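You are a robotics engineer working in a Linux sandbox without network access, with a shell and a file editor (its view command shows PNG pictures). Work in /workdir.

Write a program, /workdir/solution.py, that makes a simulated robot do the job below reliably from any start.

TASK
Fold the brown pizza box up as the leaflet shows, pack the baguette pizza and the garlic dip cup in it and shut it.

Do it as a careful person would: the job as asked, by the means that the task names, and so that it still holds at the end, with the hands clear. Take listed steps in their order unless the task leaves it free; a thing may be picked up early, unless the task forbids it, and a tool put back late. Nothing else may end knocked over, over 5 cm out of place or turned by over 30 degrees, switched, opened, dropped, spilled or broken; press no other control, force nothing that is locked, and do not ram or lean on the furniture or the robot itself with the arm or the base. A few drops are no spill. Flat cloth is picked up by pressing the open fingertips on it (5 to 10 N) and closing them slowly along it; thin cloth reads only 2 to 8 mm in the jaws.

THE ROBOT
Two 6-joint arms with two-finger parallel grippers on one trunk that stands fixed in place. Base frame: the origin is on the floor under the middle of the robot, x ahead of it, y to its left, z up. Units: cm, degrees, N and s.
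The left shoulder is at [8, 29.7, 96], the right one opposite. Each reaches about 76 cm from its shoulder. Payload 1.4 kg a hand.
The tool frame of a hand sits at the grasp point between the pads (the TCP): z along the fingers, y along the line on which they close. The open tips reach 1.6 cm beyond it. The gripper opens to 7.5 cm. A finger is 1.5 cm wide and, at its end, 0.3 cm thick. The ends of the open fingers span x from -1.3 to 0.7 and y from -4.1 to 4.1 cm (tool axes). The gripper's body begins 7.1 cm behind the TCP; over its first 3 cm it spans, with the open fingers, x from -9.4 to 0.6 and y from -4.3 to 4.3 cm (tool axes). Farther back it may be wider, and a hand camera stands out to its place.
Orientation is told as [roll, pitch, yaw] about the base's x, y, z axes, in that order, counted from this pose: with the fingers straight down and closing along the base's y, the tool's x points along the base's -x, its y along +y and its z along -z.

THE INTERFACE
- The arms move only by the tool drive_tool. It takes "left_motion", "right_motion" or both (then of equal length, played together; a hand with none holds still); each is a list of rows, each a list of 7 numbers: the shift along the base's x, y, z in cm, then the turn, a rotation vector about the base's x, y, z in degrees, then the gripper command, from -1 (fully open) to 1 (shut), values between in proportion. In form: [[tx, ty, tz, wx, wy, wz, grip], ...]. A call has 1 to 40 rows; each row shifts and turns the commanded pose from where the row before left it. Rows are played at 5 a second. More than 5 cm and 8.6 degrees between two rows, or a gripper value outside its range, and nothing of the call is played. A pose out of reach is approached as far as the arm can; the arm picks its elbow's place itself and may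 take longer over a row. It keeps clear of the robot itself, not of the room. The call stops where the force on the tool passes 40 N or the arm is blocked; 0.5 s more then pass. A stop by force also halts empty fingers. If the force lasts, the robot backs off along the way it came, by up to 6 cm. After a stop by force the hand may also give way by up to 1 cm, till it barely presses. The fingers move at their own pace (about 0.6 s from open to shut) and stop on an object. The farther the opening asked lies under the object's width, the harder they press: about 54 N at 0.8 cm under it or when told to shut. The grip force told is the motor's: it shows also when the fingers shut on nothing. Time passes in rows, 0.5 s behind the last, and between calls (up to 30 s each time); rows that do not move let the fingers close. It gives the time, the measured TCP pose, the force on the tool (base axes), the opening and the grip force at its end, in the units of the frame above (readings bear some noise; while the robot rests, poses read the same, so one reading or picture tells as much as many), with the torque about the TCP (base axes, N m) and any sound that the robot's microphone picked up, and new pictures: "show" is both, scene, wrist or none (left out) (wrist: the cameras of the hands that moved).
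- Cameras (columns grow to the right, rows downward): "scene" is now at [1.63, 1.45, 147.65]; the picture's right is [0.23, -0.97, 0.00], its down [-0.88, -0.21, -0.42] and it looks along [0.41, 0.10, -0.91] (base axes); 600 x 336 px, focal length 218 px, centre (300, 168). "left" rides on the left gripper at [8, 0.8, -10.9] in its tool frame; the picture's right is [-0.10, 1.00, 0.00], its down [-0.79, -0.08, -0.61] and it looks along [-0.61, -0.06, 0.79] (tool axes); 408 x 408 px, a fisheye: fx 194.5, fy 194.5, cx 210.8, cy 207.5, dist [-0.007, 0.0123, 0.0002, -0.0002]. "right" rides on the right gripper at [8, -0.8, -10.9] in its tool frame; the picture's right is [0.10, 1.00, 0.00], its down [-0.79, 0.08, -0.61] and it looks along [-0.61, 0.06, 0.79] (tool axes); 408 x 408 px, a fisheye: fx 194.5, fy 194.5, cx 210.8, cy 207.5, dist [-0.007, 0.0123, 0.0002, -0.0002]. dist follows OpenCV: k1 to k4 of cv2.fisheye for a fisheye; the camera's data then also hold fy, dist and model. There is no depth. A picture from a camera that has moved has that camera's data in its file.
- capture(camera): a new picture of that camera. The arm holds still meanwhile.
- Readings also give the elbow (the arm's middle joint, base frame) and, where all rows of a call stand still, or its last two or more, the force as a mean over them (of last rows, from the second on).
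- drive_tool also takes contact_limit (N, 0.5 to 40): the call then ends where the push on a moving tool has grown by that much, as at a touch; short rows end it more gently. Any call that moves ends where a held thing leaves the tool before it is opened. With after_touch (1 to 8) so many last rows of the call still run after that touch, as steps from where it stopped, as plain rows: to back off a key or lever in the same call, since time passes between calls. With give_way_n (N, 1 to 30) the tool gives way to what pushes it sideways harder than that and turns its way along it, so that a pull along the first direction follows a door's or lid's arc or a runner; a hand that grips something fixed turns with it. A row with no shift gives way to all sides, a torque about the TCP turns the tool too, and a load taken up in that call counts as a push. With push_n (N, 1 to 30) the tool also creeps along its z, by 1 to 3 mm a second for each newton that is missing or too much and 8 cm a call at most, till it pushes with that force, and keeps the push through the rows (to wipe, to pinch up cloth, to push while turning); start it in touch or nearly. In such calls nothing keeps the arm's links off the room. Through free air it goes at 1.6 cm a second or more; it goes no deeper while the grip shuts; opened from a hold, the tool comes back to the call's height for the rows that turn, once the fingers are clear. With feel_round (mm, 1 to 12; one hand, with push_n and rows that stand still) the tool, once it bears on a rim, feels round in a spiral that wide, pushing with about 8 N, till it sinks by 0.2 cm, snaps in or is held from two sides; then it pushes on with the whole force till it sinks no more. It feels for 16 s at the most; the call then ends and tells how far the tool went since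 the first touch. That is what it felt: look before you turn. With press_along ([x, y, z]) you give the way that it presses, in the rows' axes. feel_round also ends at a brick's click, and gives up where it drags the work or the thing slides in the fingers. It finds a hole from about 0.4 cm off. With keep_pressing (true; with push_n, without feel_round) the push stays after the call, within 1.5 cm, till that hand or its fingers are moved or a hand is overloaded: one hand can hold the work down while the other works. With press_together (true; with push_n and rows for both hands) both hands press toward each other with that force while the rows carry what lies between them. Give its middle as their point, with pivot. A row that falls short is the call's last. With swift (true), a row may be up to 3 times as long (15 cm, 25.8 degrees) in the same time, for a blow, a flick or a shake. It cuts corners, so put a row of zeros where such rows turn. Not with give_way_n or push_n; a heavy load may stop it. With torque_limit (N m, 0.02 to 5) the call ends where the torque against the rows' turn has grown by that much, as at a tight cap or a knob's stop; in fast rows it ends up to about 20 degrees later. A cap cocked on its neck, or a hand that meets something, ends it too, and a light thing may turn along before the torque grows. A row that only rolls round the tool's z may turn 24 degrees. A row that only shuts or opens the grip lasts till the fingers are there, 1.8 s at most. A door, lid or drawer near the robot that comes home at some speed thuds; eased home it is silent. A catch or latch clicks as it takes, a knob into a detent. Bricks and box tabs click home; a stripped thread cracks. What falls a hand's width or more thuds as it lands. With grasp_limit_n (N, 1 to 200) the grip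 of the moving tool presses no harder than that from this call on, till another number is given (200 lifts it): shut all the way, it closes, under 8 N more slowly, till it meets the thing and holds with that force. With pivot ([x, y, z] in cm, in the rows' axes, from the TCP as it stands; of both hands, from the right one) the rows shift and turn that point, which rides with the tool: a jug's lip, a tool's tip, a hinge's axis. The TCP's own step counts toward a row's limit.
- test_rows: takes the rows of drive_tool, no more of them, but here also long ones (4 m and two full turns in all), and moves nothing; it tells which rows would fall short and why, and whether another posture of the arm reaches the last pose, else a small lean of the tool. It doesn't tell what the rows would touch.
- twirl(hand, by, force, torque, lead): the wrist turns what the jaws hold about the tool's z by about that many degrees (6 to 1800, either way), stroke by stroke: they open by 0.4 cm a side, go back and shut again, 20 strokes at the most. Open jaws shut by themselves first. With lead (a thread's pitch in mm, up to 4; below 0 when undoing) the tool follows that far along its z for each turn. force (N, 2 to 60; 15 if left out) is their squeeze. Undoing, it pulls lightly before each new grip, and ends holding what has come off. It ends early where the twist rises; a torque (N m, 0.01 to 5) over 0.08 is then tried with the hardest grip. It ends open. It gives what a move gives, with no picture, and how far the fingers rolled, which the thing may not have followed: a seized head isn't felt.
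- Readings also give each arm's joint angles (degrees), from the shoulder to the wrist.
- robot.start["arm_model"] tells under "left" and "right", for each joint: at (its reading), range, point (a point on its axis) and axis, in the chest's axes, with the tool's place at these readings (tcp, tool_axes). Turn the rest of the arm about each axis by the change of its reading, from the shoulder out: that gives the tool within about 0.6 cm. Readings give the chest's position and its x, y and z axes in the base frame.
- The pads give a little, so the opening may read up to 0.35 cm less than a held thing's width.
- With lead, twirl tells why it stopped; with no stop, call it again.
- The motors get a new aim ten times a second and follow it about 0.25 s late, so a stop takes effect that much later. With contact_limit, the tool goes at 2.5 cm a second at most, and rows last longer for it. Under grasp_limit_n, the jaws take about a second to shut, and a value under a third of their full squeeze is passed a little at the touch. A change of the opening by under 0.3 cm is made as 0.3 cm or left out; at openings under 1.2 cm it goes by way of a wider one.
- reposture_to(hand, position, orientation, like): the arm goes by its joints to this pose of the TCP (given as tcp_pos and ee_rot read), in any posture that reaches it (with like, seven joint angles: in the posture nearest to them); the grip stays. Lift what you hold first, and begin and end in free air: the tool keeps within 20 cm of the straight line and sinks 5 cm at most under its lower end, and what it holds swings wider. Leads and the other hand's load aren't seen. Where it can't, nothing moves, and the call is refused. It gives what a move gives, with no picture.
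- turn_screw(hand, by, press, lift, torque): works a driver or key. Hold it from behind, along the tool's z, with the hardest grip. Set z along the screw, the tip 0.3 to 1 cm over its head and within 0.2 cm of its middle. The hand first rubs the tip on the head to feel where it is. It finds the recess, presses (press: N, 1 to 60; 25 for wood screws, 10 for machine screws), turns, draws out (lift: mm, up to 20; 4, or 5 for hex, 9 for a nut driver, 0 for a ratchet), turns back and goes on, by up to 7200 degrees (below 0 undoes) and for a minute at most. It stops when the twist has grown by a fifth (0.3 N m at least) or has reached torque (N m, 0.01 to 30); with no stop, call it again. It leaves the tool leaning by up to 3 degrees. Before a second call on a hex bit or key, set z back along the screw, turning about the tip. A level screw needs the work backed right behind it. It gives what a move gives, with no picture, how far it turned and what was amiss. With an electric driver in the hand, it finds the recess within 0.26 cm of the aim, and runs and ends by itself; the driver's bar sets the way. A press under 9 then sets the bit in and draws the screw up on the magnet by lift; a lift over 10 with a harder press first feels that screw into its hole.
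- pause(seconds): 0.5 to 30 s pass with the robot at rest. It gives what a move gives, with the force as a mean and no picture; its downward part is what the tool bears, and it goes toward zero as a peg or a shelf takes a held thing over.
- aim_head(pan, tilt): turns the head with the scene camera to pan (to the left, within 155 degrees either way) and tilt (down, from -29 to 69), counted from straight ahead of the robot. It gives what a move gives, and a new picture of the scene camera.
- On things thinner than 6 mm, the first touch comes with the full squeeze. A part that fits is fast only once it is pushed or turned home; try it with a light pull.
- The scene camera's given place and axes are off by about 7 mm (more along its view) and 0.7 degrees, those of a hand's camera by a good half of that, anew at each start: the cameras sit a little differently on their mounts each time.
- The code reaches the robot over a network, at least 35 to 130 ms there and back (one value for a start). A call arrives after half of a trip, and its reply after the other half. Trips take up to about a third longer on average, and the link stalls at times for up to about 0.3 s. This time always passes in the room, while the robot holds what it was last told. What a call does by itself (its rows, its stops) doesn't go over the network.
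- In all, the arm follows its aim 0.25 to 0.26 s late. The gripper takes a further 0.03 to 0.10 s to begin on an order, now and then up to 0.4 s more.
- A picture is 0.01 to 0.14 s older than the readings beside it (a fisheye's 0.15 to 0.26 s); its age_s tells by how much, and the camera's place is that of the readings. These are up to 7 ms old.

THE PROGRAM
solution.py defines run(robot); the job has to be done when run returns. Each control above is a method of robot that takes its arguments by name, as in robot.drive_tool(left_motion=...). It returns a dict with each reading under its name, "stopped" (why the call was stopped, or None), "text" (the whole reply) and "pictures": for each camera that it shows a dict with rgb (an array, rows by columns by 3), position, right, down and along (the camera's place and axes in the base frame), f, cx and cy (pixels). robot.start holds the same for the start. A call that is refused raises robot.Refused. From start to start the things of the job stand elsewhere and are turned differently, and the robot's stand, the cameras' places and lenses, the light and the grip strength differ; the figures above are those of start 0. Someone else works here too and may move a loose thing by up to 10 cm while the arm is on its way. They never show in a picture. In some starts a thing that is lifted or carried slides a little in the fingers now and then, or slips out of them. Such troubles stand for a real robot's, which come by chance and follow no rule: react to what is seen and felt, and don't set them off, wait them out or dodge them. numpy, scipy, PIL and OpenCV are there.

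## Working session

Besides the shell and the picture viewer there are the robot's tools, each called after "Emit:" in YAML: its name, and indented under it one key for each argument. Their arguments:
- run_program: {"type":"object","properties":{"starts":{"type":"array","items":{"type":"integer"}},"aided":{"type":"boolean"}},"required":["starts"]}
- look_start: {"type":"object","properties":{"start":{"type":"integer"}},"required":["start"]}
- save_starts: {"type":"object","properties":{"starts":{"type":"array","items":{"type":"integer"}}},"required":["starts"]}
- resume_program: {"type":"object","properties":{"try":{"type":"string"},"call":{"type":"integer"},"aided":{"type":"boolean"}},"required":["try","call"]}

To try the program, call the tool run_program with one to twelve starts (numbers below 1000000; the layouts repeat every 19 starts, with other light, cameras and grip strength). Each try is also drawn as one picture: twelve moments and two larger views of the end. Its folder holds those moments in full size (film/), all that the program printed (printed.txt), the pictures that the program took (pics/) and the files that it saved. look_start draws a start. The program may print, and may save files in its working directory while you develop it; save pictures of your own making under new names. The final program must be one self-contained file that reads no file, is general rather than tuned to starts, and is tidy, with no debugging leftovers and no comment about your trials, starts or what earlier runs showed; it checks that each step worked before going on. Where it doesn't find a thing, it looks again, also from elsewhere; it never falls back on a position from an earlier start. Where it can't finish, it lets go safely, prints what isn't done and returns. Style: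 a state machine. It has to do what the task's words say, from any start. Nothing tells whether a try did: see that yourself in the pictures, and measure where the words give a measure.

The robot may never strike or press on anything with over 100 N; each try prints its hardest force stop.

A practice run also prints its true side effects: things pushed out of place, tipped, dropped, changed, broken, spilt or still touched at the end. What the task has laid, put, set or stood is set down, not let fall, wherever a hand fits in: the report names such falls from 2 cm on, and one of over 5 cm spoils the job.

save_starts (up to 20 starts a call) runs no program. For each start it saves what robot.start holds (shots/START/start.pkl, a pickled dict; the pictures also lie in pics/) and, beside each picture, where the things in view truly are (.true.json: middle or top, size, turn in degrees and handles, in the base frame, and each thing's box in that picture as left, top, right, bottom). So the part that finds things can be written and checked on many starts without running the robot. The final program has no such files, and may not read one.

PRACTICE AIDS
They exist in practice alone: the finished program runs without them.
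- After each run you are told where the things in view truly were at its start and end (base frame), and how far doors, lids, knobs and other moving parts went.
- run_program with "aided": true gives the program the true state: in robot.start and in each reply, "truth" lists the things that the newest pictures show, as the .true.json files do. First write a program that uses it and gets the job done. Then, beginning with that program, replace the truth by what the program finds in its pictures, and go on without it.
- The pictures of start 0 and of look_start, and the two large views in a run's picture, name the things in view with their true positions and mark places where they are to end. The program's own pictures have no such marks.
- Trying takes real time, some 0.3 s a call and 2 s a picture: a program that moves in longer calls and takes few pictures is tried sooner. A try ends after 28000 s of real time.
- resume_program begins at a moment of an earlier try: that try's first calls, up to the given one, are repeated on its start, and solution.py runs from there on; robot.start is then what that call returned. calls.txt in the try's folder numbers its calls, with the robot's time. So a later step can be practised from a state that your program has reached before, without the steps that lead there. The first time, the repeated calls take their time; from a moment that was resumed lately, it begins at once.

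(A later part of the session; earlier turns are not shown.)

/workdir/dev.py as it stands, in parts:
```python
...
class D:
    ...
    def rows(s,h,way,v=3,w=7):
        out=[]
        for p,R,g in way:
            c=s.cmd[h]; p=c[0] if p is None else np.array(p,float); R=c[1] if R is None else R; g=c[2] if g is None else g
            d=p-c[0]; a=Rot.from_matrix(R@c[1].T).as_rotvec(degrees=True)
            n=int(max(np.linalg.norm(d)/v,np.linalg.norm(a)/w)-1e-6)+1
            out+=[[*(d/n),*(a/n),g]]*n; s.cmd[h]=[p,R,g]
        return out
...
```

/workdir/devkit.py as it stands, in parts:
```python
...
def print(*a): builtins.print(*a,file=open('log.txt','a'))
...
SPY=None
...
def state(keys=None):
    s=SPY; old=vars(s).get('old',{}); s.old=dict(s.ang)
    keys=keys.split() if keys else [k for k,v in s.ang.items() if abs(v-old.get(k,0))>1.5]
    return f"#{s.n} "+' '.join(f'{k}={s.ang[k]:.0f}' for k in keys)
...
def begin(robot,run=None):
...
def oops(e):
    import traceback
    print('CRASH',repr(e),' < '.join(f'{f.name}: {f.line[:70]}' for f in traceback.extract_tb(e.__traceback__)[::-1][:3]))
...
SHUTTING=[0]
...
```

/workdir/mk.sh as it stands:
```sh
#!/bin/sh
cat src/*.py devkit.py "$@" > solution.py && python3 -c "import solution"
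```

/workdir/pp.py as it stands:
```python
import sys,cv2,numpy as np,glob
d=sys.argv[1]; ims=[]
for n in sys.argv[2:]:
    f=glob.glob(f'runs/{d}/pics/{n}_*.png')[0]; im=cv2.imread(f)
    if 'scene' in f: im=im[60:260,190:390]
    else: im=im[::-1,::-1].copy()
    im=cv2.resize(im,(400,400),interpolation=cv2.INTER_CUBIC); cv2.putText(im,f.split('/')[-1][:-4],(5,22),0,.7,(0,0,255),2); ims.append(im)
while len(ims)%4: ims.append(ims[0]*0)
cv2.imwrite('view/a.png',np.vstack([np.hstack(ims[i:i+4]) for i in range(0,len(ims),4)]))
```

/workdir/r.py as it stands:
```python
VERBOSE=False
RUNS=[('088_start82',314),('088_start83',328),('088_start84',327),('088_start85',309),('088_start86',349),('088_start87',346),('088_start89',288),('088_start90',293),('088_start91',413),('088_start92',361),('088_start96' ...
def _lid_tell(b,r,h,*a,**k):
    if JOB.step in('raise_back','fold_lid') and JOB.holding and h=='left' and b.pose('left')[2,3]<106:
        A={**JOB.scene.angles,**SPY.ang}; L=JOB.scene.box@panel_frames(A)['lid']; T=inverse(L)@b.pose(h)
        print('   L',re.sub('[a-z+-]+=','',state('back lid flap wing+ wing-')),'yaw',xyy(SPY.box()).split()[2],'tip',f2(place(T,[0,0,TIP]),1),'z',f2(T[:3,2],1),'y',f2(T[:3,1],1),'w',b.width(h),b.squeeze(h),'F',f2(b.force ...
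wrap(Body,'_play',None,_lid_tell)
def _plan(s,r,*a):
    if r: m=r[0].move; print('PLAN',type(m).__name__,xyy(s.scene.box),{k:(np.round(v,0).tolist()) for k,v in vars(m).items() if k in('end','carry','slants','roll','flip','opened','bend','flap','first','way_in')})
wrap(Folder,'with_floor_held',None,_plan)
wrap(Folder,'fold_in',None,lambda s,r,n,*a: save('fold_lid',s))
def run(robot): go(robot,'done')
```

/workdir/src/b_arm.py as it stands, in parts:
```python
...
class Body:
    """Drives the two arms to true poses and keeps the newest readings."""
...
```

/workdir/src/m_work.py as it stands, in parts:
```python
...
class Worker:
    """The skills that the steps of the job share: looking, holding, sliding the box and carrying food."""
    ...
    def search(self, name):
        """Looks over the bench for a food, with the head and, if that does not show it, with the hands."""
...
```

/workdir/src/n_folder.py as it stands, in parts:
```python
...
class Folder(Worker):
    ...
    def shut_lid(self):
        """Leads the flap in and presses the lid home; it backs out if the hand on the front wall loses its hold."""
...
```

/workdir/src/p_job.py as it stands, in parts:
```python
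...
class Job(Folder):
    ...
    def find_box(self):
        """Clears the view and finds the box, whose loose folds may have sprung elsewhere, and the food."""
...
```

```bash
cd /workdir && cat src/f_moves.py | sed -n 1,175p
```

```text
# ---------------------------------------------------------------- moving about

class Setback(Exception):
    """A step did not go as planned; the state machine looks again and retries."""


# A move starts from its hover(); its outline() has goals that stand for all of it.
Option = namedtuple('Option', 'hand move cost')


def grip_axes(closing, lean=0., roll=0., flip=1):
    """Tool axes with the fingers down and closing along the level direction `closing`.

    The hand then rolls about that direction and leans towards it; `flip` picks the camera's side.
    """
    along = unit(np.asarray(closing, float))
    aside = cross(Z, along)
    return turn(aside, lean) @ turn(along, roll) @ np.array([flip * aside, flip * along, -Z]).T


def lifted(pose, height):
    return frame(pose[:3, :3], pose[:3, 3] + height * Z)


def between(A, B, t):
    step = t * step_between(A, B)
    return frame(Rotation.from_rotvec(step[3:], degrees=True).as_matrix() @ A[:3, :3], A[:3, 3] + step[:3])


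def hand_at(goal):
    return placed_balls(goal.pose, hand_balls(goal.width))


def taken_by(hand, goal):
    return np.vstack(arm_balls(hand, joints_of(hand, goal.pose), goal.width))


def swept(option):
    """Spheres over all that the arm takes up during a move."""
    return np.vstack([taken_by(option.hand, goal) for goal in option.move.outline()])


class Viewpoint:
    """The open hand's camera looks along `sight` at a target, just beyond the fingertips."""

    def __init__(self, target, distance, sight, yaw):
        tilt = turn(cross(-Z, sight) + 1e-6 * X, np.degrees(np.arccos(-sight[2])))
        R = tilt @ turn(Z, yaw) @ FINGERS_DOWN @ turn(Y, 10)
        self.pose = frame(R, target - distance * sight - R @ CAMERA_AT)

    def outline(self):
        return [Goal(self.pose, OPEN)]


class Mover:
    """Judges poses and takes a hand through free air."""
    PARKED = {'left': np.array([50., -10, 100, 70, 0, 0]), 'right': np.array([-50., -10, 100, 70, 0, 0])}
    PACE = np.array([3, 3, 4, 6, 6, 8])  # joint steps of a route
    # How far the corners of a route lie ahead of its ends, to the arm's own side and above them
    ARCHES = ((0, 0, 0), (0, 0, 3), (0, 0, 6), (5, 0, 4), (0, 5, 3), (0, 0, 10), (0, 9, 5), (8, 0, 10), (-8, 0, 10),
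              (0, 14, 8), (0, 0, 15), (-6, 10, 14), (0, 0, 20), (-12, 0, 20), (-6, 0, 26))

    def __init__(self, body, scene):
        self.body, self.scene = body, scene
        self.busy = set()

    def clearance(self, hand, q, width, obstacles):
        """Free space round the arm; the fingers may come down to the table."""
        balls = np.vstack(arm_balls(hand, q, width))
        bulky = balls[balls[:, 3] > 1]
        return min(gap(balls, obstacles), (bulky[:, 2] - bulky[:, 3]).min() - self.scene.table)

    def ease(self, hand, goals, obstacles, enough=-np.inf, snug=NOTHING):
        """How well the arm can do these goals: above 0 it can, and 1 is with room to spare.

        The fingers may come close to what is `snug`.
        """
        arm, worst = self.body.arms[hand], 1.
        for goal in goals:
            free = arm.command(goal.pose)
            loaded = free if goal.force is None else arm.command(goal.pose, goal.force, goal.at)
            worst = min(worst, (leeway(free) - 1) / 12, (leeway(loaded) - 1) / 12, (23 - abs(loaded - free).max()) / 3)
            if worst > enough:
                q = joints_of(hand, goal.pose)
                worst = min(worst, (self.clearance(hand, q, goal.width, obstacles) - .3) / 1.5,
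                            4 * gap(arm_balls(hand, q, goal.width)[0], snug),
                            body_gap(hand, free, goal.width) / 1.5, body_gap(hand, loaded, goal.width) / 1.5)
            if worst <= enough:
                break
        return worst

    def choose(self, options, obstacles, snug=NOTHING, least=0.):
        """The option with the most ease less its cost, or None where none can be done."""
        best, best_score = None, -np.inf
        taken = np.vstack([obstacles] + [self.body.balls(hand) + [0, 0, 0, 1] for hand in self.busy])
        for option in sorted(options, key=lambda option: option.cost):
            if 1 - option.cost <= best_score:
                break
            ease = self.ease(option.hand, option.move.outline(), taken, max(best_score + option.cost, least), snug)
            if ease > least and ease - option.cost > best_score:
                best, best_score = option, ease - option.cost
        return best

    def way(self, hand, pose):
        """How many steps the arm is from a pose."""
        return abs((joints_of(hand, pose) - joints_of(hand, self.body.aim[hand])) / self.PACE).max()

    def _arches(self, hand, start, end):
        """Routes of joint angles from start to end, the lowest first."""
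        for out, aside, rise in self.ARCHES:
            corners, shift = [start], frame(np.eye(3), [out, aside * np.sign(SHOULDER[hand][1]), rise])
            for q in (start, end) if rise else ():
                high = joints_of(hand, shift @ links_of(hand, q).tool)
                high[2] = max(high[2], FORE_BEND + 12)
                asked = self.body.arms[hand].command(links_of(hand, high).tool)[3]
                high[3] += np.clip(asked, -85, 85) - asked
                corners.append(high)
            corners.append(end)
            yield [a + (b - a) * t for a, b in zip(corners, corners[1:])
                   for t in np.linspace(0, 1, int((abs(b - a) / self.PACE).max()) + 2)[1:]]

    def _route(self, hand, start, end, width, obstacles, wary):
        """The poses of the lowest clear arch; if possible, it is as tight as its ends only near them."""
        @cache
        def margins(q):
            pose = links_of(hand, q).tool
            return pose, np.array([self.clearance(hand, q, width, obstacles), pose[2, 3] - self.scene.table,
                                   body_gap(hand, self.body.arms[hand].command(pose), width)])

        def clear(q, room, growth):
            pose, has = margins(q)
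            near_ends = [tight - .3 + growth * np.linalg.norm((pose - at)[:3, 3])
                         for at, tight in map(margins, (tuple(start), tuple(end)))]
            return (has >= np.min([(room, 6, .5 + wary), *near_ends], 0)).all()

        routes = [[tuple(q) for q in route] for route in self._arches(hand, start, end)]
        for room, growth in ((3, .4), (3, .1), (3, 0), (2, 0), (1.3, 0)):
            for route in routes:
                if all(clear(q, room, growth) for q in route):
                    return [margins(q)[0] for q in route]
        return None

    def _back_off(self, hand, obstacles):
        """Shifts a hemmed-in hand step by step to where it has more room; tells whether it has moved."""
        pose, width = self.body.pose(hand), self.body.width(hand)

        def room(shift):
            moved = frame(np.eye(3), shift) @ pose
            asked = self.body.arms[hand].command(moved)
            return min(self.clearance(hand, joints_of(hand, moved), width, obstacles), 5, leeway(asked) + 2,
                       body_gap(hand, asked, width) + 2) - np.linalg.norm(shift) / 20

        shifts = [np.zeros(3)]
        for _ in range(8):
            shifts.append(max(shifts[-1] + np.mgrid[-1:2, -1:2, 0:2].reshape(3, -1).T, key=room))
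        goals = [Goal(frame(np.eye(3), shift) @ pose) for shift in shifts]
        return shifts[-1].any() and self.body.move(hand, *goals, wait=2)

    def travel(self, hand, pose, width=None, may_shoo=True):
        """Takes the hand through free air to a pose, moving the other arm aside if it is idle and in the way."""
        body, end = self.body, joints_of(hand, pose)
        may_shoo = may_shoo and other(hand) not in self.busy
        for attempt in range(4):
            obstacles = np.vstack([self.scene.obstacles(), body.balls(other(hand))])
            span = max(body.width(hand), width or 0)
            route = None
            if gap(np.vstack(arm_balls(hand, end, span)), body.balls(other(hand))) > (5 if may_shoo else .3):
                route = self._route(hand, body.joints(hand), end, span, obstacles, attempt)
            if route is not None:
                goals = [Goal(step, width) for step in route]
                if body.move(hand, *goals, speed=4.5, spin=8.4, wait=2) and not body.strayed(hand):
                    return
            elif may_shoo:
```

```bash
cd /workdir && cat > x1.py <<'E'
_p=Body._play
def _play(self,hand,rows,**o):
    if not SHUTTING[0]>1: return _p(self,hand,rows,**o)
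    n=30 if len(rows)>45 and not any(rows[-1][:6]) else 8
    parts=[rows[k:k+8] for k in range(0,len(rows),8)]
    while len(parts)>1 and not any(any(r[:6]) for r in parts[-2]+parts[-1]): parts[-2:]=[parts[-2]+parts[-1]]
    return all(_p(self,hand,p,**o) for p in parts)
Body._play=_play
Worker.spot_food=lambda s,shot: None
def run(robot):
    job,_=begin(robot,('117_start153',624)); job.step='shut'; job.scene.food.pop('baguette',None)
    try: job.shut_lid()
    except Exception as e: oops(e)
    job.find_box(); print('END',state(' '.join(SPY.ang)))
E
./mk.sh r.py x1.py
```

```text
(no output)
```

Emit:
resume_program:
  try: "117_start153"
  call: 624
  aided: true

```text
start 153: the program ran to its end; ended at 1637 s after 38 calls; force stops 0; side effects: baguette pizza on the floor; picture: runs/118_start153/film.png
truly, at the start (base frame, cm): brown pizza box middle [48.4, 15.7, 74.1], turned -8.0 degrees; baguette pizza middle [40.6, -15.4, 75.3], turned 47.0 degrees; brown pizza box inside top [48.5, 15.9, 74.3], turned -8.0 degrees; garlic dip cup middle [66.9, -14.8, 75.4], turned 3.0 degrees; brown pizza box left lid wing middle [41.6, 40.2, 74.1], turned to 0.0 degrees (shut 90.0, open 0.0); brown pizza box lid flap middle [53.2, 49.1, 74.1], turned to 0.0 degrees (shut 90.0, open 0.0); brown pizza box lid middle [51.7, 38.4, 74.1], turned to 0.0 degrees (shut 90.0, open 0.0); brown pizza box left back ear middle [39.0, 28.8, 74.1], turned to 0.0 degrees (shut 90.0, open 0.0); brown pizza box back wall middle [50.1, 27.3, 74.1], turned to -0.0 degrees (shut 90.0, open 0.0); brown pizza box right lid wing middle [61.9, 37.2, 74.1], turned to 0.0 degrees (shut 90.0, open 0.0); folded green t-shirt middle [54.1, 85.8, 76.9], turned -89.0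 degrees; folded green t-shirt middle [54.8, 86.1, 74.9], turned -91.0 degrees; brown pizza box left side middle [37.3, 17.3, 74.1], turned to 0.0 degrees (shut 90.0, open 0.0)
truly, at the end (base frame, cm): brown pizza box middle [45.7, -4.9, 74.1], turned -54.0 degrees; baguette pizza middle [33.6, -48.4, 1.3], turned 11.0 degrees; brown pizza box inside top [45.8, -4.8, 74.3], turned -54.0 degrees; garlic dip cup middle [66.9, -14.8, 75.4], turned 3.0 degrees
truly, parts that move: brown pizza box left lid wing turns from 90 (shut) to 0 (open) degrees: 0 at the start, -1.4 to 150.4 on the way, 87.3 at the end; brown pizza box lid flap turns from 90 (shut) to 0 (open) degrees: 0 at the start, -64.3 to 121.8 on the way, -0.6 at the end; brown pizza box lid turns from 90 (shut) to 0 (open) degrees: 0 at the start, 0 to 91.4 on the way, 54.5 at the end; brown pizza box left back ear turns from 90 (shut) to 0 (open) degrees: 0 at the start, 0 to 106.1 on the way, 88.4 at the end; brown pizza box back wall turns from 90 (shut) to 0 (open) degrees: -0 at the start, -0 to 90.5 on the way, 48.7 at the end; brown pizza box right lid wing turns from 90 (shut) to 0 (open) degrees: 0 at the start, 0 to 149.3 on the way, 87.3 at the end; brown pizza box left side turns from 90 (shut) to 0 (open) degrees: 0 at the start, 0 to 89.1 on the way, 89.1 at the end; brown pizza box inner wall turns from 90 (shut) to 0 (open) degrees: 98.6 at the start, 98.3 to 98.6 on the way, 98.3 at the end
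```

```bash
cd /workdir && cut -c1-170 runs/118_start153/log.txt | tail -50
```

```text
  #627 see r ok 0.0 0.2 -0.2 0.4 flap=71/65~1 inner=93/98~0 top=86/81~0
   S r #628 23 30 65 box 41.5 5.8 -8.0 front 0.7 21.4 28.6 rear 24.5 27.4 sq 0.1 F -0 0 -0 | hold -7.9 -8.4 6.1 F 0 -1 1
   S r #629 23 30 65 box 41.5 5.8 -8.0 front 0.7 21.4 28.7 rear 24.5 27.4 sq 0.0 F -0 -0 -0 | hold -8.0 -8.3 5.2 F -1 0 8
   S r #630 23 30 65 box 41.5 5.8 -8.0 front 0.7 21.4 28.7 rear 24.5 27.4 sq 0.0 F -0 -0 0 | hold -8.0 -8.4 5.1 F -2 0 12
   S l #631 23 30 65 box 41.5 5.8 -8.0 front -0.7 23.2 24.3 rear 23.6 24.2 sq 0.1 F -2 -0 -2 | hold -8.0 -8.4 5.1 F -1 -0 13
   S l #632 23 30 65 box 41.5 5.8 -8.0 front 2.9 27.3 18.9 rear 27.3 18.9 sq 7.7 F -1 -0 0 | hold -8.0 -8.4 5.1 F -1 -1 13
   S l #633 23 30 65 box 41.5 5.8 -8.0 front 3.5 28.3 15.5 rear 28.3 15.5 sq 7.0 F 0 0 -0 | hold -8.0 -8.4 5.1 F -0 1 11
  reseat -7.7 -8.8 4.7 bears -8.0 -8.8 4.8
   S l #635 34 33 65 box 41.5 5.8 -8.0 front 3.0 19.2 17.3 rear 19.2 17.3 sq 7.2 F 2 0 -0 | hold -8.1 -8.3 5.1 F -1 0 13
   S l #636 59 55 65 box 41.5 5.8 -8.0 front 2.6 5.4 17.9 rear 5.4 17.9 sq 8.0 F 2 0 0 | hold -8.1 -8.3 5.1 F -0 0 12
  #637 box moved 3.2 -7.8 -42.0
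   S l #637 66 62 65 box 44.7 -2.0 -50.0 front -3.4 5.5 12.0 rear 5.5 12.0 sq 7.1 F 1 2 2 | hold -8.5 -9.0 5.1 F -1 -2 12
   S l #638 69 61 65 box 44.7 -2.1 -50.0 front -2.1 6.3 10.8 rear 6.3 10.8 sq 7.6 F 2 3 4 | hold -8.5 -8.9 5.1 F -2 -0 13
  #639 box moved 0.0 -0.4 -2.0
   S l #639 86 63 65 box 44.7 -2.5 -52.0 front -0.4 -1.0 11.0 rear 3.2 8.1 sq 0.0 F -0 0 1 | hold -8.5 -9.0 5.1 F -2 -1 13
   S l #640 90 71 65 box 44.7 -2.5 -52.0 front 0.7 -2.4 8.8 rear 2.8 8.4 sq 0.0 F -1 2 2 | hold -8.5 -9.0 5.1 F -1 -0 13
   S l #641 90 71 65 box 44.7 -2.5 -52.0 front 0.7 -2.4 8.9 rear 2.9 8.4 sq 0.0 F -1 2 1 | hold -8.5 -9.0 5.1 F -1 -1 12
   S l #642 85 78 63 box 44.7 -2.5 -52.0 front -0.0 -0.2 8.1 rear 3.2 8.9 sq 0.3 F 1 -3 5 | hold -8.5 -9.0 5.1 F -2 -3 14
   S l #643 85 78 62 box 44.7 -2.5 -52.0 front -0.1 1.5 7.4 rear 4.6 9.2 sq 0.0 F -1 2 9 | hold -8.6 -9.1 5.1 F -2 -3 14
   S r #644 86 80 -29 box 44.8 -2.4 -53.0 front -0.1 1.3 7.0 rear 4.4 8.8 sq 0.0 F -0 0 6 | hold -8.6 -10.1 10.0 F -1 -0 -3
  #645 box moved 0.0 -1.7 -8.0
   S l #645 89 83 -57 box 44.8 -4.1 -61.0 front -0.1 1.0 6.3 rear 4.8 6.1 sq 0.1 F 2 0 3 | hold -8.5 -10.3 10.0 F -1 -1 -2
   S l #646 89 86 -64 box 45.0 -4.2 -60.0 front -0.5 0.6 6.0 rear 4.5 5.1 sq 0.1 F 2 1 10 | hold -8.9 -10.3 10.0 F -1 -2 -2
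   S l #647 88 91 -24 box 44.8 -4.3 -60.0 front -0.5 0.7 5.7 rear 4.6 4.7 sq 0.0 F 2 1 12 | hold -8.8 -9.7 10.2 F -1 0 -2
   S l #648 88 91 -22 box 44.8 -4.3 -60.0 front -0.5 0.7 5.7 rear 4.6 4.8 sq 0.1 F 2 1 11 | hold -8.8 -9.7 10.3 F -0 1 -1
   S l #649 88 91 -14 box 44.8 -4.3 -60.0 front -0.5 0.6 5.7 rear 4.5 4.8 sq 0.6 F 1 1 6 | hold -8.8 -9.7 10.3 F 0 1 -1
  #650 box moved -0.4 -0.6 1.0
   S l #650 90 88 -9 box 44.4 -4.9 -59.0 front -0.5 0.3 6.2 rear 4.3 5.1 sq 0.2 F 4 -2 -0 | hold -9.2 -8.6 10.5 F 0 -0 0
   S l #651 88 86 -3 box 44.3 -4.9 -59.0 front -0.7 0.1 6.5 rear 4.1 5.4 sq 0.0 F 1 0 -1 | hold -9.2 -8.5 10.5 F 0 0 -0
   S l #652 87 87 -1 box 44.3 -4.9 -59.0 front -10.4 7.6 17.0 rear 9.2 14.8 sq 0.0 F -3 0 -0 | hold -9.2 -8.5 10.5 F 0 0 -1
   S l #653 86 87 -1 box 44.4 -4.9 -59.0 front -24.1 17.9 18.0 rear 17.9 18.0 sq 0.1 F 0 -0 -0 | hold -9.2 -8.6 10.5 F -0 0 -1
   S l #654 86 87 -1 box 44.5 -4.8 -59.0 front -45.4 18.8 24.1 rear 18.8 24.1 sq 0.0 F 1 0 1 | hold -9.2 -8.7 10.5 F 0 -1 -1
   S l #655 86 87 -1 box 44.6 -4.8 -59.0 front -57.5 10.2 27.9 rear 10.2 27.9 sq 0.1 F 0 -0 -0 | hold -9.2 -8.8 10.5 F 0 1 -1
   S l #656 86 86 -1 box 44.6 -4.8 -59.0 front -58.5 9.8 28.5 rear 9.8 28.5 sq 0.0 F -0 -1 -0 | hold -9.2 -8.8 10.5 F -0 0 -0
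  #657 box moved 1.1 -0.1 5.0
   S r #657 61 60 -1 box 45.7 -4.9 -54.0 front -58.1 14.0 28.5 rear 14.0 28.5 sq 0.0 F 0 0 -0 | hold 8.3 -7.7 14.6 F -2 1 1
   S r #658 49 54 -1 box 45.7 -4.9 -54.0 front -58.1 14.0 28.5 rear 14.0 28.5 sq 0.0 F 0 -0 -1 | hold 23.6 -21.2 19.1 F -2 1 -1
   S r #659 49 54 -1 box 45.7 -4.9 -54.0 front -58.2 14.0 28.5 rear 14.0 28.5 sq 0.1 F 0 -1 -0 | hold 24.5 -42.4 27.0 F 1 -0 -1
   S r #660 49 54 -1 box 45.7 -4.9 -54.0 front -58.2 14.0 28.5 rear 14.0 28.5 sq 0.1 F -0 -1 0 | hold 23.3 -44.9 28.3 F -1 -0 -1
  #662 find True -0.0 0.1 -0.2 -0.1 flap=67/-1 lid=45/54 back=53/49 bear-=94/88
END #662 flap=-1 inner=98 front=89 top=82 lid=54 side+=89 wing-=87 wing+=87 side-=89 bear+=87 back=49 bear-=88 fear-=90 fear+=90
```

```bash
cd /workdir && for d in runs/101_* runs/112_* runs/100_*; do python3 - $d <<'E'
import sys,re
L=open(sys.argv[1]+'/log.txt').read().split('\n')
for i,l in enumerate(L):
    if l.startswith('  reseat'):
        f=lambda l:(re.search(r'#\d+ (.*) box (\S+ \S+ \S+)',l).groups(), re.search(r' F (\S+ \S+ \S+) \|',l)[1])
        a=f(L[i-1]); S=[x for x in L[i+1:i+8] if x.startswith('   S l')]; b=f(S[0]); c=f(S[3])
        print(sys.argv[1][5:],l.split()[1],a[0],'->',b,'->',c[0][1]); break
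E
done; python3 pp.py 114_start153 634 636 640 655 843 846 848 850
```

```text
101_start124 -7.3 ('38 17 64', '42.5 10.0 4.0') -> (('91 68 64', '42.5 10.0 4.0'), '-0 1 1') -> 42.4 10.1 4.0
101_start125 -7.7 ('23 15 64', '41.5 7.9 15.0') -> (('91 68 64', '41.5 7.9 15.0'), '-0 0 1') -> 41.4 7.9 16.0
101_start127 -7.7 ('37 8 65', '41.9 10.1 -2.0') -> (('91 70 65', '41.9 10.1 -2.0'), '0 0 1') -> 41.8 10.2 -1.0
101_start128 -7.6 ('27 6 64', '43.6 7.8 0.0') -> (('91 68 64', '43.6 7.8 0.0'), '0 0 0') -> 43.5 7.9 1.0
101_start129 -7.7 ('37 8 65', '42.8 12.0 5.0') -> (('91 69 65', '42.8 12.0 5.0'), '0 0 0') -> 42.7 12.1 6.0
101_start131 -7.6 ('39 17 64', '40.1 9.2 4.0') -> (('91 68 64', '40.1 9.2 4.0'), '-1 1 1') -> 40.0 9.4 5.0
101_start132 -7.7 ('37 14 64', '45.4 8.3 -3.0') -> (('91 69 64', '45.4 8.3 -3.0'), '-0 0 1') -> 45.3 8.5 -2.0
101_start133 -7.6 ('38 8 65', '41.7 12.9 2.0') -> (('91 68 65', '41.7 12.9 2.0'), '1 -0 1') -> 41.6 13.0 3.0
101_start134 -7.7 ('39 18 65', '42.8 9.9 -1.0') -> (('91 69 65', '42.8 9.9 -1.0'), '0 -1 2') -> 42.7 10.0 0.0
101_start135 -7.7 ('34 7 66', '41.4 13.0 5.0') -> (('91 70 66', '41.4 13.0 5.0'), '-1 1 0') -> 41.1 13.2 7.0
101_start136 -7.7 ('36 16 65', '38.7 9.6 2.0') -> (('91 70 65', '38.7 9.6 2.0'), '0 -1 2') -> 38.5 9.7 3.0
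112_start1059 -7.7 ('27 5 64', '44.8 7.3 1.0') -> (('91 68 64', '44.8 7.3 1.0'), '0 -1 0') -> 44.6 7.5 2.0
112_start24 -7.8 ('38 16 65', '41.9 12.3 1.0') -> (('91 68 65', '41.9 12.3 1.0'), '0 -0 2') -> 41.8 12.4 2.0
112_start25 -7.4 ('37 14 65', '41.7 12.8 5.0') -> (('91 70 65', '41.7 12.8 5.0'), '0 -0 1') -> 41.6 13.0 6.0
100_start119 -7.7 ('37 9 65', '42.7 11.4 0.0') -> (('91 69 65', '42.7 11.4 0.0'), '1 0 1') -> 42.6 11.5 1.0
100_start120 -7.8 ('37 12 66', '41.3 12.3 5.0') -> (('91 69 66', '41.3 12.3 5.0'), '-1 0 1') -> 41.2 12.4 5.0
100_start121 -7.6 ('36 6 65', '40.7 12.6 4.0') -> (('91 70 65', '40.7 12.6 4.0'), '0 -0 2') -> 40.5 12.8 5.0
100_start123 -7.3 ('37 9 65', '42.1 9.9 1.0') -> (('91 68 65', '42.1 9.9 1.0'), '-0 0 2') -> 41.9 10.1 2.0
100_start124 -7.7 ('3 47 66', '42.7 9.6 2.0') -> (('32 84 66', '46.9 2.3 -37.0'), '2 4 7') -> 47.0 2.0 -38.0
100_start125 -7.7 ('12 14 65', '39.0 4.6 10.0') -> (('91 70 65', '39.0 4.6 10.0'), '1 1 1') -> 38.9 4.7 11.0
100_start126 -7.7 ('36 16 65', '43.6 12.4 1.0') -> (('91 68 65', '43.6 12.4 1.0'), '-0 0 2') -> 43.5 12.5 1.0
100_start127 -7.7 ('3 44 66', '43.0 8.2 7.0') -> (('33 83 66', '48.2 0.3 -37.0'), '3 5 7') -> 48.3 -0.8 -42.0
100_start130 -7.7 ('4 50 65', '40.4 12.6 1.0') -> (('36 81 65', '44.6 4.4 -45.0'), '3 4 9') -> 44.6 4.3 -46.0Traceback (most recent call last):
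  File "<stdin>", line 6, in <module>
  File "<stdin>", line 5, in <lambda>
AttributeError: 'NoneType' object has no attribute 'groups'
Traceback (most recent call last):
  File "<stdin>", line 6, in <module>
  File "<stdin>", line 5, in <lambda>
AttributeError: 'NoneType' object has no attribute 'groups'
Traceback (most recent call last):
  File "<stdin>", line 6, in <module>
  File "<stdin>", line 5, in <lambda>
AttributeError: 'NoneType' object has no attribute 'groups'
Traceback (most recent call last):
  File "<stdin>", line 6, in <module>
  File "<stdin>", line 5, in <lambda>
AttributeError: 'NoneType' object has no attribute 'groups'
Traceback (most recent call last):
  File "<stdin>", line 6, in <module>
  File "<stdin>", line 5, in <lambda>
AttributeError: 'NoneType' object has no attribute 'groups'
Traceback (most recent call last):
  File "<stdin>", line 6, in <module>
  File "<stdin>", line 5, in <lambda>
AttributeError: 'NoneType' object has no attribute 'groups'
```

View /workdir/view/a.png

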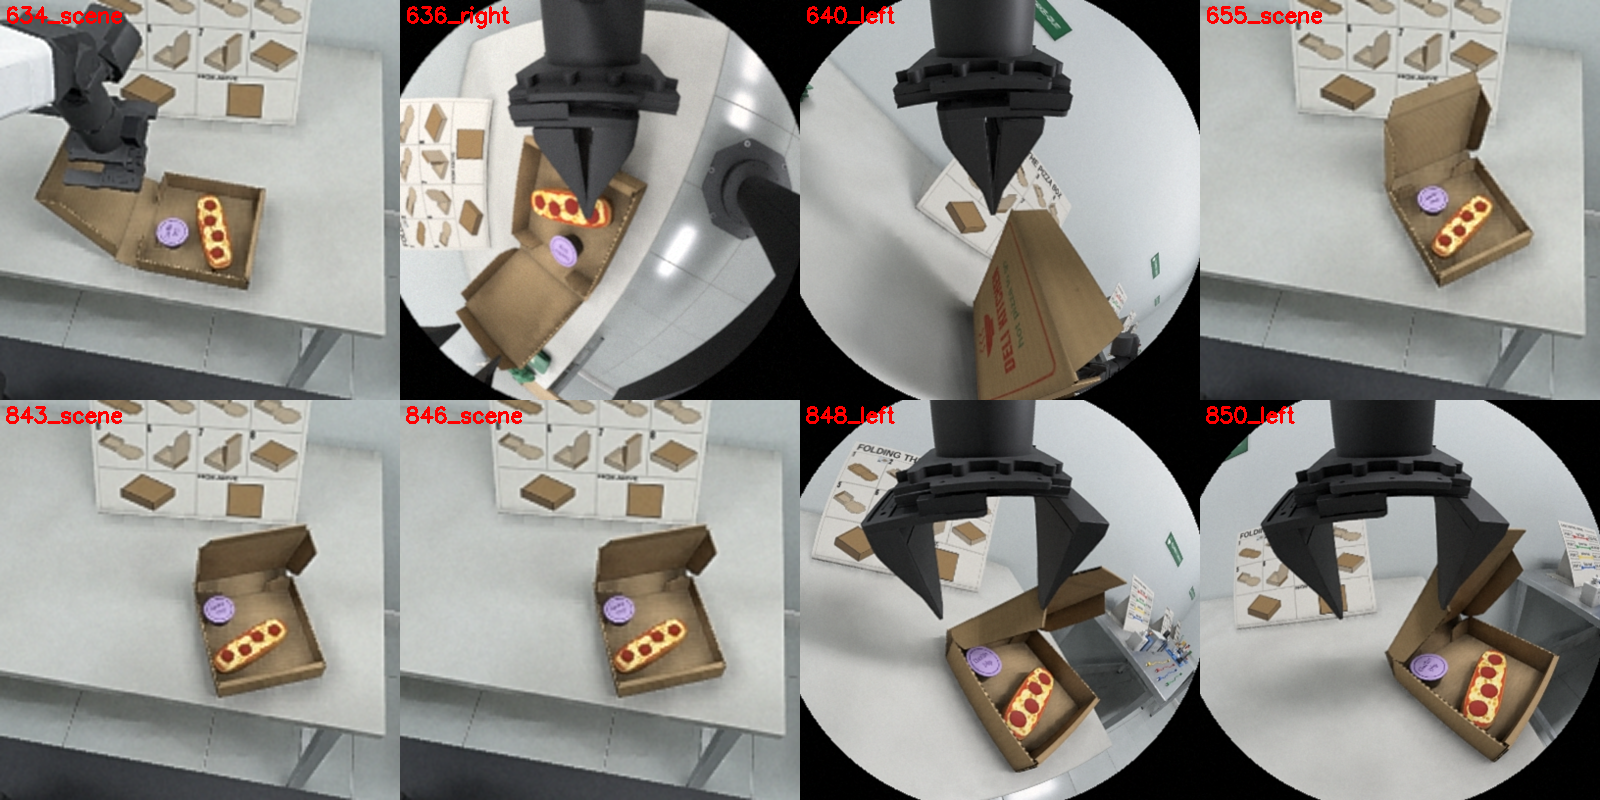

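```bash
cd /workdir && cat src/c_box.py; sed -n 175,267p src/f_moves.py
```

```text
# ---------------------------------------------------------------- the box and the bench

CARD = .3
NOTHING = np.zeros((0, 4))
Panel = namedtuple('Panel', 'parent crease axis outline')


def _mirrored(points):
    return [(-u, v) for u, v in points[::-1]]


def _whole(half):
    return half + _mirrored(half)


def _cut_pattern():
    """Each panel with its parent, a point on its crease, the axis of its fold and its outline in the flat blank."""
    panels = {
        'base': Panel(None, None, None, _whole([(9.05, -9.55), (9.05, 9.55)])),
        'front': Panel('base', (0, -9.55), (-1, 0), _whole([(9.05, -13.87), (9.05, -9.55)])),
        'top': Panel('front', (0, -13.87), (-1, 0), _whole([(8.7, -14.55), (8.7, -13.87)])),
        'inner': Panel('top', (0, -14.55), (-1, 0), _whole(
            [(3.3, -18.53), (3.6, -18.83), (6.4, -18.83), (6.7, -18.53), (8.4, -18.53), (8.7, -14.55)])),
        'back': Panel('base', (0, 9.55), (1, 0), _whole([(9.05, 9.55), (9.05, 13.87)])),
        'lid': Panel('back', (0, 13.87), (1, 0), _whole([(8.58, 13.87), (8.58, 32.)])),
        'flap': Panel('lid', (0, 32.), (1, 0), _whole([(7.95, 32.), (6.85, 35.35)]))}
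    for s, tag in ((1, '+'), (-1, '-')):
        put = list if s > 0 else _mirrored
        panels['side' + tag] = Panel('base', (9.05 * s, 0), (0, -s), put(
            [(9.05, -9.22), (13.35, -9.22), (13.35, 9.22), (9.05, 9.22)]))
        panels['fear' + tag] = Panel('side' + tag, (0, -9.22), (-1, 0), put(
            [(9.33, -14.67), (12.1, -14.67), (13.08, -12.7), (13.08, -9.22), (9.33, -9.22)]))
        panels['bear' + tag] = Panel('side' + tag, (0, 9.22), (1, 0), put(
            [(9.33, 9.22), (13.08, 9.22), (13.08, 12.2), (12.1, 14.09), (9.33, 14.09)]))
        panels['wing' + tag] = Panel('lid', (8.58 * s, 0), (0, -s), put(
            [(8.58, 14.4), (9.8, 15.05), (10.8, 16.2), (11.93, 18.25), (11.93, 29.85), (8.58, 31.2)]))
    return panels


PANELS = _cut_pattern()
HINGES = [name for name in PANELS if name != 'base']
EARS = ('fear+', 'fear-', 'bear+', 'bear-')
FRONT = ('front', 'top', 'inner', 'fear+', 'fear-')
LID = ('back', 'lid', 'flap', 'wing+', 'wing-')


def panel_frames(angles):
    """For each panel the move from the flat blank to its folded place, in the box's frame."""
    frames = {'base': np.eye(4)}
    for name in HINGES:
        panel = PANELS[name]
        R, at = turn([*panel.axis, 0], angles[name]), np.array([*panel.crease, CARD / 2])
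        frames[name] = frames[panel.parent] @ frame(R, at - R @ at)
    return frames


def _along_rim(outline, pitch, margin):
    """Points along a panel's outline, each with the outward direction."""
    rim = np.array(outline, float)
    for a, b in zip(rim, np.roll(rim, -1, 0)):
        length, along = np.linalg.norm(b - a), unit(b - a)
        outward = np.array([along[1], -along[0]])
        outward *= -1 if cv2.pointPolygonTest(np.float32(rim), tuple((a + b) / 2 + .05 * outward), False) > 0 else 1
        for t in np.arange(margin, length - margin, pitch):
            yield a + t * along, outward


def _scatter(outline, pitch=1.2):
    """Points over a panel's mid-plane and along its rim."""
    points = [point for point, _ in _along_rim(outline, pitch, 0)]
    (u0, v0), (u1, v1) = np.min(outline, 0), np.max(outline, 0)
    points += [(u, v) for u in np.arange(u0, u1, pitch) for v in np.arange(v0, v1, pitch)
               if cv2.pointPolygonTest(np.float32(outline), (u, v), True) > .4]
    return np.c_[points, np.full(len(points), CARD / 2)]


def _panel_map():
    """The flat blank drawn at 20 cells a cm; each cell holds its panel's number."""
    cells = np.full((1600, 1600), -1, np.int32)
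    for k, panel in enumerate(PANELS.values()):
        cv2.fillPoly(cells, [np.int32(np.round(np.array(panel.outline) * 20 + 800))], k)
    return cells


SCATTER = {name: _scatter(panel.outline) for name, panel in PANELS.items()}
PANEL_MAP = _panel_map()


def panel_at(points):
    cells = np.clip(np.round(points[..., :2] * 20 + 800), 0, 1599).astype(int)
    return PANEL_MAP[cells[..., 1], cells[..., 0]]


def ears_of(side):
    return [ear for ear in EARS if PANELS[ear].parent == side]


def over_floor(box, pose):
    return abs((inverse(box) @ pose)[:2, 3]).max() < 9


class Scene:
    """What is known of the bench and the things on it."""

    def __init__(self):
        self.table = 74.
        self.box = None
        self.angles = dict.fromkeys(HINGES, 0.)
        self.front_edge = self.right_edge = None
        self.clutter = NOTHING
        self.food, self.packed = {}, set()

    def loose(self):
        return [name for name in sorted(self.food) if name not in self.packed]

    def within_edges(self, points):
        """How far these points lie within the table's edges."""
        return (np.atleast_2d(points)[:, :2] - [self.front_edge, self.right_edge]).min()

    def opened(self):
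        """How far the back wall and the lid are bent together; shut, it is 180."""
        return self.angles['back'] + self.angles['lid']

    def box_points(self, without=()):
        frames = panel_frames(self.angles)
        return np.vstack([place(frames[name], SCATTER[name]) for name in PANELS if name not in without])

    def box_balls(self, without=()):
        """Spheres over the parts of the box that stand off the table."""
        points = self.box_points(without)
        points = points[points[:, 2] > .7]
        return np.c_[place(self.box, points), np.full(len(points), CARD / 2)]

    def lid_balls(self, *openings):
        """Spheres over the lid as it stands when opened by each of these angles."""
        stances = [panel_frames({**self.angles, 'back': min(opened, 90), 'lid': max(opened - 90, 0)})
                   for opened in openings]
        points = np.vstack([place(frames[name], SCATTER[name][::2]) for frames in stances for name in LID[1:]])
        return np.c_[place(self.box, points), np.full(len(points), .3)]

    def food_balls(self, without=()):
        balls = [placed_balls(pose, FOOD[name].balls) for name, pose in self.food.items() if name not in without]
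        return np.vstack([NOTHING, *balls])

    def obstacles(self, without=()):
        return np.vstack([self.box_balls(without), self.food_balls(without), self.clutter])


Food = namedtuple('Food', 'length width height grip squeeze coloured balls')
FOOD = {'baguette': Food(length=15., width=5.2, height=2.6, grip=4.3, squeeze=3., coloured=(1.9, 2.6),
                         balls=np.array([(x, y, 1.3, 1.5) for x in np.linspace(-6, 6, 9) for y in (-1.2, 1.2)])),
        'cup': Food(length=5.4, width=5.4, height=2.9, grip=4.8, squeeze=5., coloured=(2.8, 2.9),
                    balls=np.array([(1.4 * cos(a), 1.4 * sin(a), 1.8, 1.5) for a in range(0, 360, 60)]))}
            elif may_shoo:
                self.park(other(hand))
                may_shoo = False
            elif not self._back_off(hand, obstacles):
                raise Setback('no free way for the %s hand' % hand)
        raise Setback('the %s hand does not get to its place' % hand)

    def make_way(self, option):
        """Parks the other arm if it is idle and near to what this move takes up."""
        idle = other(option.hand)
        if idle not in self.busy and gap(swept(option), self.body.balls(idle)) < 5:
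            self.park(idle)

    def park(self, hand):
        pose = links_of(hand, self.PARKED[hand]).tool
        if self.way(hand, pose) > 2:
            self.travel(hand, pose, may_shoo=False)


# ---------------------------------------------------------------- holding and sliding the box

def tip_goal(R, tip, force=None, width=0.):
    return Goal(frame(R, tip - TIP * R[:, 2]), width, force, tip)


class Press:
    """The lowest edge of the shut fingertips bears with a force on a spot of the box."""

    def __init__(self, box, R, spot, force):
        self.box, self.R, self.spot, self.force = box, R, spot, force
        end = SHUT_FINGERS[:8] @ R.T
        self.edge = end[end[:, 2] < end[:, 2].min() + .15].mean(0)

    def goal(self, lift=0., force=None):
        return tip_goal(self.R, place(self.box, self.spot) - self.edge + lift * Z, force)

    def bearing(self, pose):
        """Where on the box a hand in this pose bears."""
        return place(inverse(self.box), place(pose, [0, 0, TIP]) + self.edge)

    def hover(self):
        return self.goal(6)

    def landing(self):
        return [self.goal(1), self.goal(), self.goal(force=self.force)]

    def leaving(self):
        return [self.goal(), self.hover()]

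    def outline(self):
        return [self.hover(), self.landing()[-1]]


class Slide:
    """Both open fingertips press on the box's floor and draw it over the table.

    They can turn it only while it glides, so a short way with much turn is lengthened by loops.
    """
    PRESS, DRAG, LOOP = 17., .35, 1.5

    def __init__(self, start, end, spot, yaw, roll, spread):
        self.spread, self.grip = spread, frame(grip_axes(turn(Z, yaw) @ Y, 0, roll), [*spot, CARD])
        shift, spin = apart(start, end)
        self.loops = min(int(np.ceil(max(.6 * spin - shift - 1.5, 0) / 9)), 3)
        lag = np.clip(step_between(start, end)[5], -3, 3)
        self.start, self.end = start @ self.grip, end @ self.grip @ frame(turn(self.grip[2, :3], lag), 0 * Z)

    def tips(self, t):
        phase = 360 * self.loops * t
        loop = self.LOOP * np.array([1 - cos(phase), sin(phase), 0])
        return frame(np.eye(3), loop) @ between(self.start, self.end, t)

    def goal(self, t, press=0., drag=0., lift=0.):
        tips, way = lifted(self.tips(t), lift), (self.tips(t + .005) - self.tips(t - .005))[:3, 3] * 100
        return tip_goal(tips[:3, :3], tips[:3, 3], press * (drag * way / max(np.linalg.norm(way), 1) - Z), self.spread)

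    def box_at(self, t):
        return self.tips(t) @ inverse(self.grip)

    def hover(self):
        return self.goal(0, lift=6.5)

    def landing(self):
        return [self.goal(0, lift=1), self.goal(0), self.goal(0, self.PRESS)]

    def drawing(self):
        return [self.goal(t, self.PRESS, self.DRAG) for t in np.linspace(0, 1, 9 + 12 * self.loops)]

    def leaving(self):
        return [self.goal(1, self.PRESS / 2), self.goal(1), self.goal(1, lift=6.5)]

    def outline(self):
        return [self.hover(), *self.drawing()[::4], self.leaving()[-1]]
```

```bash
cd /workdir && sed -n 62,125p src/e_bench.py; cat off.py
```

```text
        scores = np.array([cv2.filter2D(image, -1, template, borderType=cv2.BORDER_CONSTANT) for template in templates])
        k, *best = np.unravel_index(scores.argmax(), scores.shape)
        yaw, spot = yaws[k], top.spot(*best)
        slant = (spot - top.camera[:2, 3]) / (top.camera[2, 3] - level)
        low, high = spot - food.length / 2 - 3, spot + food.length / 2 + 3
    filled = cv2.filter2D(colour, -1, np.maximum(food_template(food, yaw, cell, slant), 0))[tuple(best)]
    if near is not None:
        before = atan(near[1, 0], near[0, 0])
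        yaw = before + ((yaw - before + 90) % 180 - 90) * (food.length > food.width)
    return frame(turn(Z, yaw), [*spot, foot]) if filled > .5 and scores.max() > .55 else None


def first_line(steps, usable, start, default):
    """Going down the rows from `start`, the first one along which a brightness step runs."""
    strength = np.array([np.percentile(row[ok], 40) if ok.sum() > 25 else 0 for row, ok in zip(abs(steps), usable)])
    for row in range(start, 2, -1):
        if strength[row] > max(.012, 5 * np.median(abs(steps[usable]))):
            return row - 3 + np.argmax(strength[row - 3:row + 1])
    return max(default, 0)


def fence(points, eye, standing):
    """Spots along the rectangle round these points whose near or right side fits them best."""
    R = min((turn(Z, yaw)[:2, :2] for yaw in range(-30, 31, 2)),
            key=lambda axes: min((points @ axes).mean(0) - (points @ axes).min(0)))
    points, eye = points @ R, eye @ R
    if standing:  # its upper parts only seem to lie far behind its foot
        depth = .65 * points[:, :1].min() + .35 * points[:, :1]
        points = eye + (points - eye) * (depth - eye[0]) / (points[:, :1] - eye[0])
    (x0, y0), (x1, y1) = points.min(0), points.max(0) + [10 * standing, 0]
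    return np.array([point for point, _ in _along_rim([(x0, y0), (x1, y0), (x1, y1), (x0, y1)], 3, 0)]) @ R.T


def map_bench(sight, shot):
    """Finds the table's front and right edges, and puts spheres round the other things on it."""
    scene, view, cell = sight.scene, shot.view, .5
    top = TopView(sight, shot, scene.table, (14, -50), (88, 80), cell)
    x, y = top.points[..., 0], top.points[..., 1]
    on_box = cv2.dilate(np.uint8(panel_at(place(inverse(scene.box), top.points)) >= 0), np.ones((9, 9)))
    bare = (on_box == 0) & ~top.hidden(shot.hiding, 1) & (top.of(view.inside) > .9)
    for ball in scene.food_balls():
        bare &= np.hypot(x - ball[0] - .7, y - ball[1]) > ball[3] + 3.2
    light = blur(top.of(view.light), .8)
    rightmost = min([scene.box[1, 3] - 12] + [pose[1, 3] - 1 for pose in scene.food.values()])
    row, column = np.int32(([scene.box[0, 3] - 4, rightmost] - top.low) / cell)
    right = first_line(np.gradient(light, axis=1).T, (bare & (x > x[row, 0]) & (x < 75)).T, column, column - 4)
    front = first_line(np.gradient(light, axis=0), bare & (y > y[0, right]) & (y < 60), row, row - 14)
    scene.front_edge, scene.right_edge = top.spot(front, right)

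    bare &= (x > scene.front_edge + 5) & (y > scene.right_edge + 3)
    marks, printed = bare & (top.of(view.busy) > .05), bare & (top.of(view.card) > .6)
    count, things = cv2.connectedComponents(cv2.dilate(np.uint8(marks), np.ones((25, 25))))
    balls = [NOTHING]
    for k in range(1, count):
        thing = marks & (things == k)
        if thing.sum() * cell ** 2 > 20:
            # The leaflet has brown drawings, stands at the back and leans away.
            standing = (printed & (things == k)).sum() * cell ** 2 > 20 and np.percentile(x[thing], 10) > 48
            spots = fence(top.points[thing][:, :2], top.camera[:2, 3], standing)
            for height in np.arange(1, 28 if standing else 5, 3.):
                level_and_radius = np.tile([scene.table + height, 2.5], (len(spots), 1))
                balls.append(np.c_[spots + [.45 * height * standing, 0], level_and_radius])
    scene.clutter = np.vstack(balls)
    scene.clutter = scene.clutter[scene.clutter[:, 0] < 80]
import glob,sys,time,json,pickle
exec(''.join(open(f).read() for f in sorted(glob.glob('src/*.py'))))
f2=lambda a,n=2: ' '.join(f'{x:.{n}f}' for x in np.ravel(a))
class R:
    start=pickle.load(open('shots/0/start.pkl','rb'))
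def load(f,when='after'):
    d=pickle.load(open(f,'rb')); b=Body(R); sc=Scene(); S=Sight(b,sc); S.mounts=d['mounts']
    S.state,S.doubt,S.postures=d['before']; sc.food=d['food']
    if when=='after': S.state=d['after']
    S._publish(); return S,Shot(View(d['camera'],d['pic']),*d['rest']),d
def grid(ims,cols,name='view/a.png'):
    H=max(i.shape[0] for i in ims);W=max(i.shape[1] for i in ims)
    ims=[np.pad(np.uint8(i),((0,H-i.shape[0]+2),(0,W-i.shape[1]+2),(0,0))) for i in ims]
    while len(ims)%cols: ims.append(ims[0]*0)
    cv2.imwrite(name,np.vstack([np.hstack(ims[i:i+cols]) for i in range(0,len(ims),cols)])[...,::-1])
def overlay(S,sh,d,state=None,scale=2.2,half=110,at=None):
    state=S.state if state is None else state
    panel,_,outer,px,nm=S._edges(sh,state); im=d['pic']['rgb']; im=np.clip(im*(215/np.percentile(im,90)),0,255).astype(np.uint8)
    c=np.int32(sh.view.project(S.camera(sh,state),place(S._box(state),at))) if at is not None else np.array([210,125])
    c=np.clip(c,half,np.array(im.shape[1::-1])-half); o=c-half
    im=cv2.resize(im[o[1]:o[1]+2*half,o[0]:o[0]+2*half],None,fx=scale,fy=scale,interpolation=cv2.INTER_CUBIC)
    for p,k in zip(px,outer): cv2.circle(im,tuple(np.int32((p-o+.5)*scale)),1,(0,0,255) if k else (255,0,0),-1)
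    return np.ascontiguousarray(im[::-1,::-1]) if sh.view.camera!='scene' else im
def with_truth(S,d):
    x=S.state.copy()
    for n,a in d['ang'].items(): x[4+HINGES.index(n)]=a
    return x
def state(f):
    import builtins; builtins.CLASSES=globals()
    n,ang,T,tag,job=pickle.load(open(f,'rb')); job.body.reading=R.start; vars(job.scene).setdefault('packed',set(getattr(job,'packed',()))); return job
def why(job,hand,goals,obstacles):
    arm=job.body.arms[hand]; out=[]
    for g in goals:
        free=arm.command(g.pose); loaded=free if g.force is None else arm.command(g.pose,g.force,g.at); q=joints_of(hand,g.pose)
        hp,ap=arm_balls(hand,q,g.width); B=np.vstack([hp,ap]); bulky=B[B[:,3]>1]
        out.append(f'[L{min(leeway(free),leeway(loaded)):.0f} b{abs(loaded-free).max():.0f} o{gap(B,obstacles):.1f} t{(bulky[:,2]-bulky[:,3]).min()-job.scene.table:.1f}]')
    return ' '.join(out)
def failed(k):
    job=Job(R); v,x=pickle.load(open(f'/tmp/fail{k}.pkl','rb')); job.sight.state=x; job.sight._publish(); vars(job.scene).update(v); return job
```

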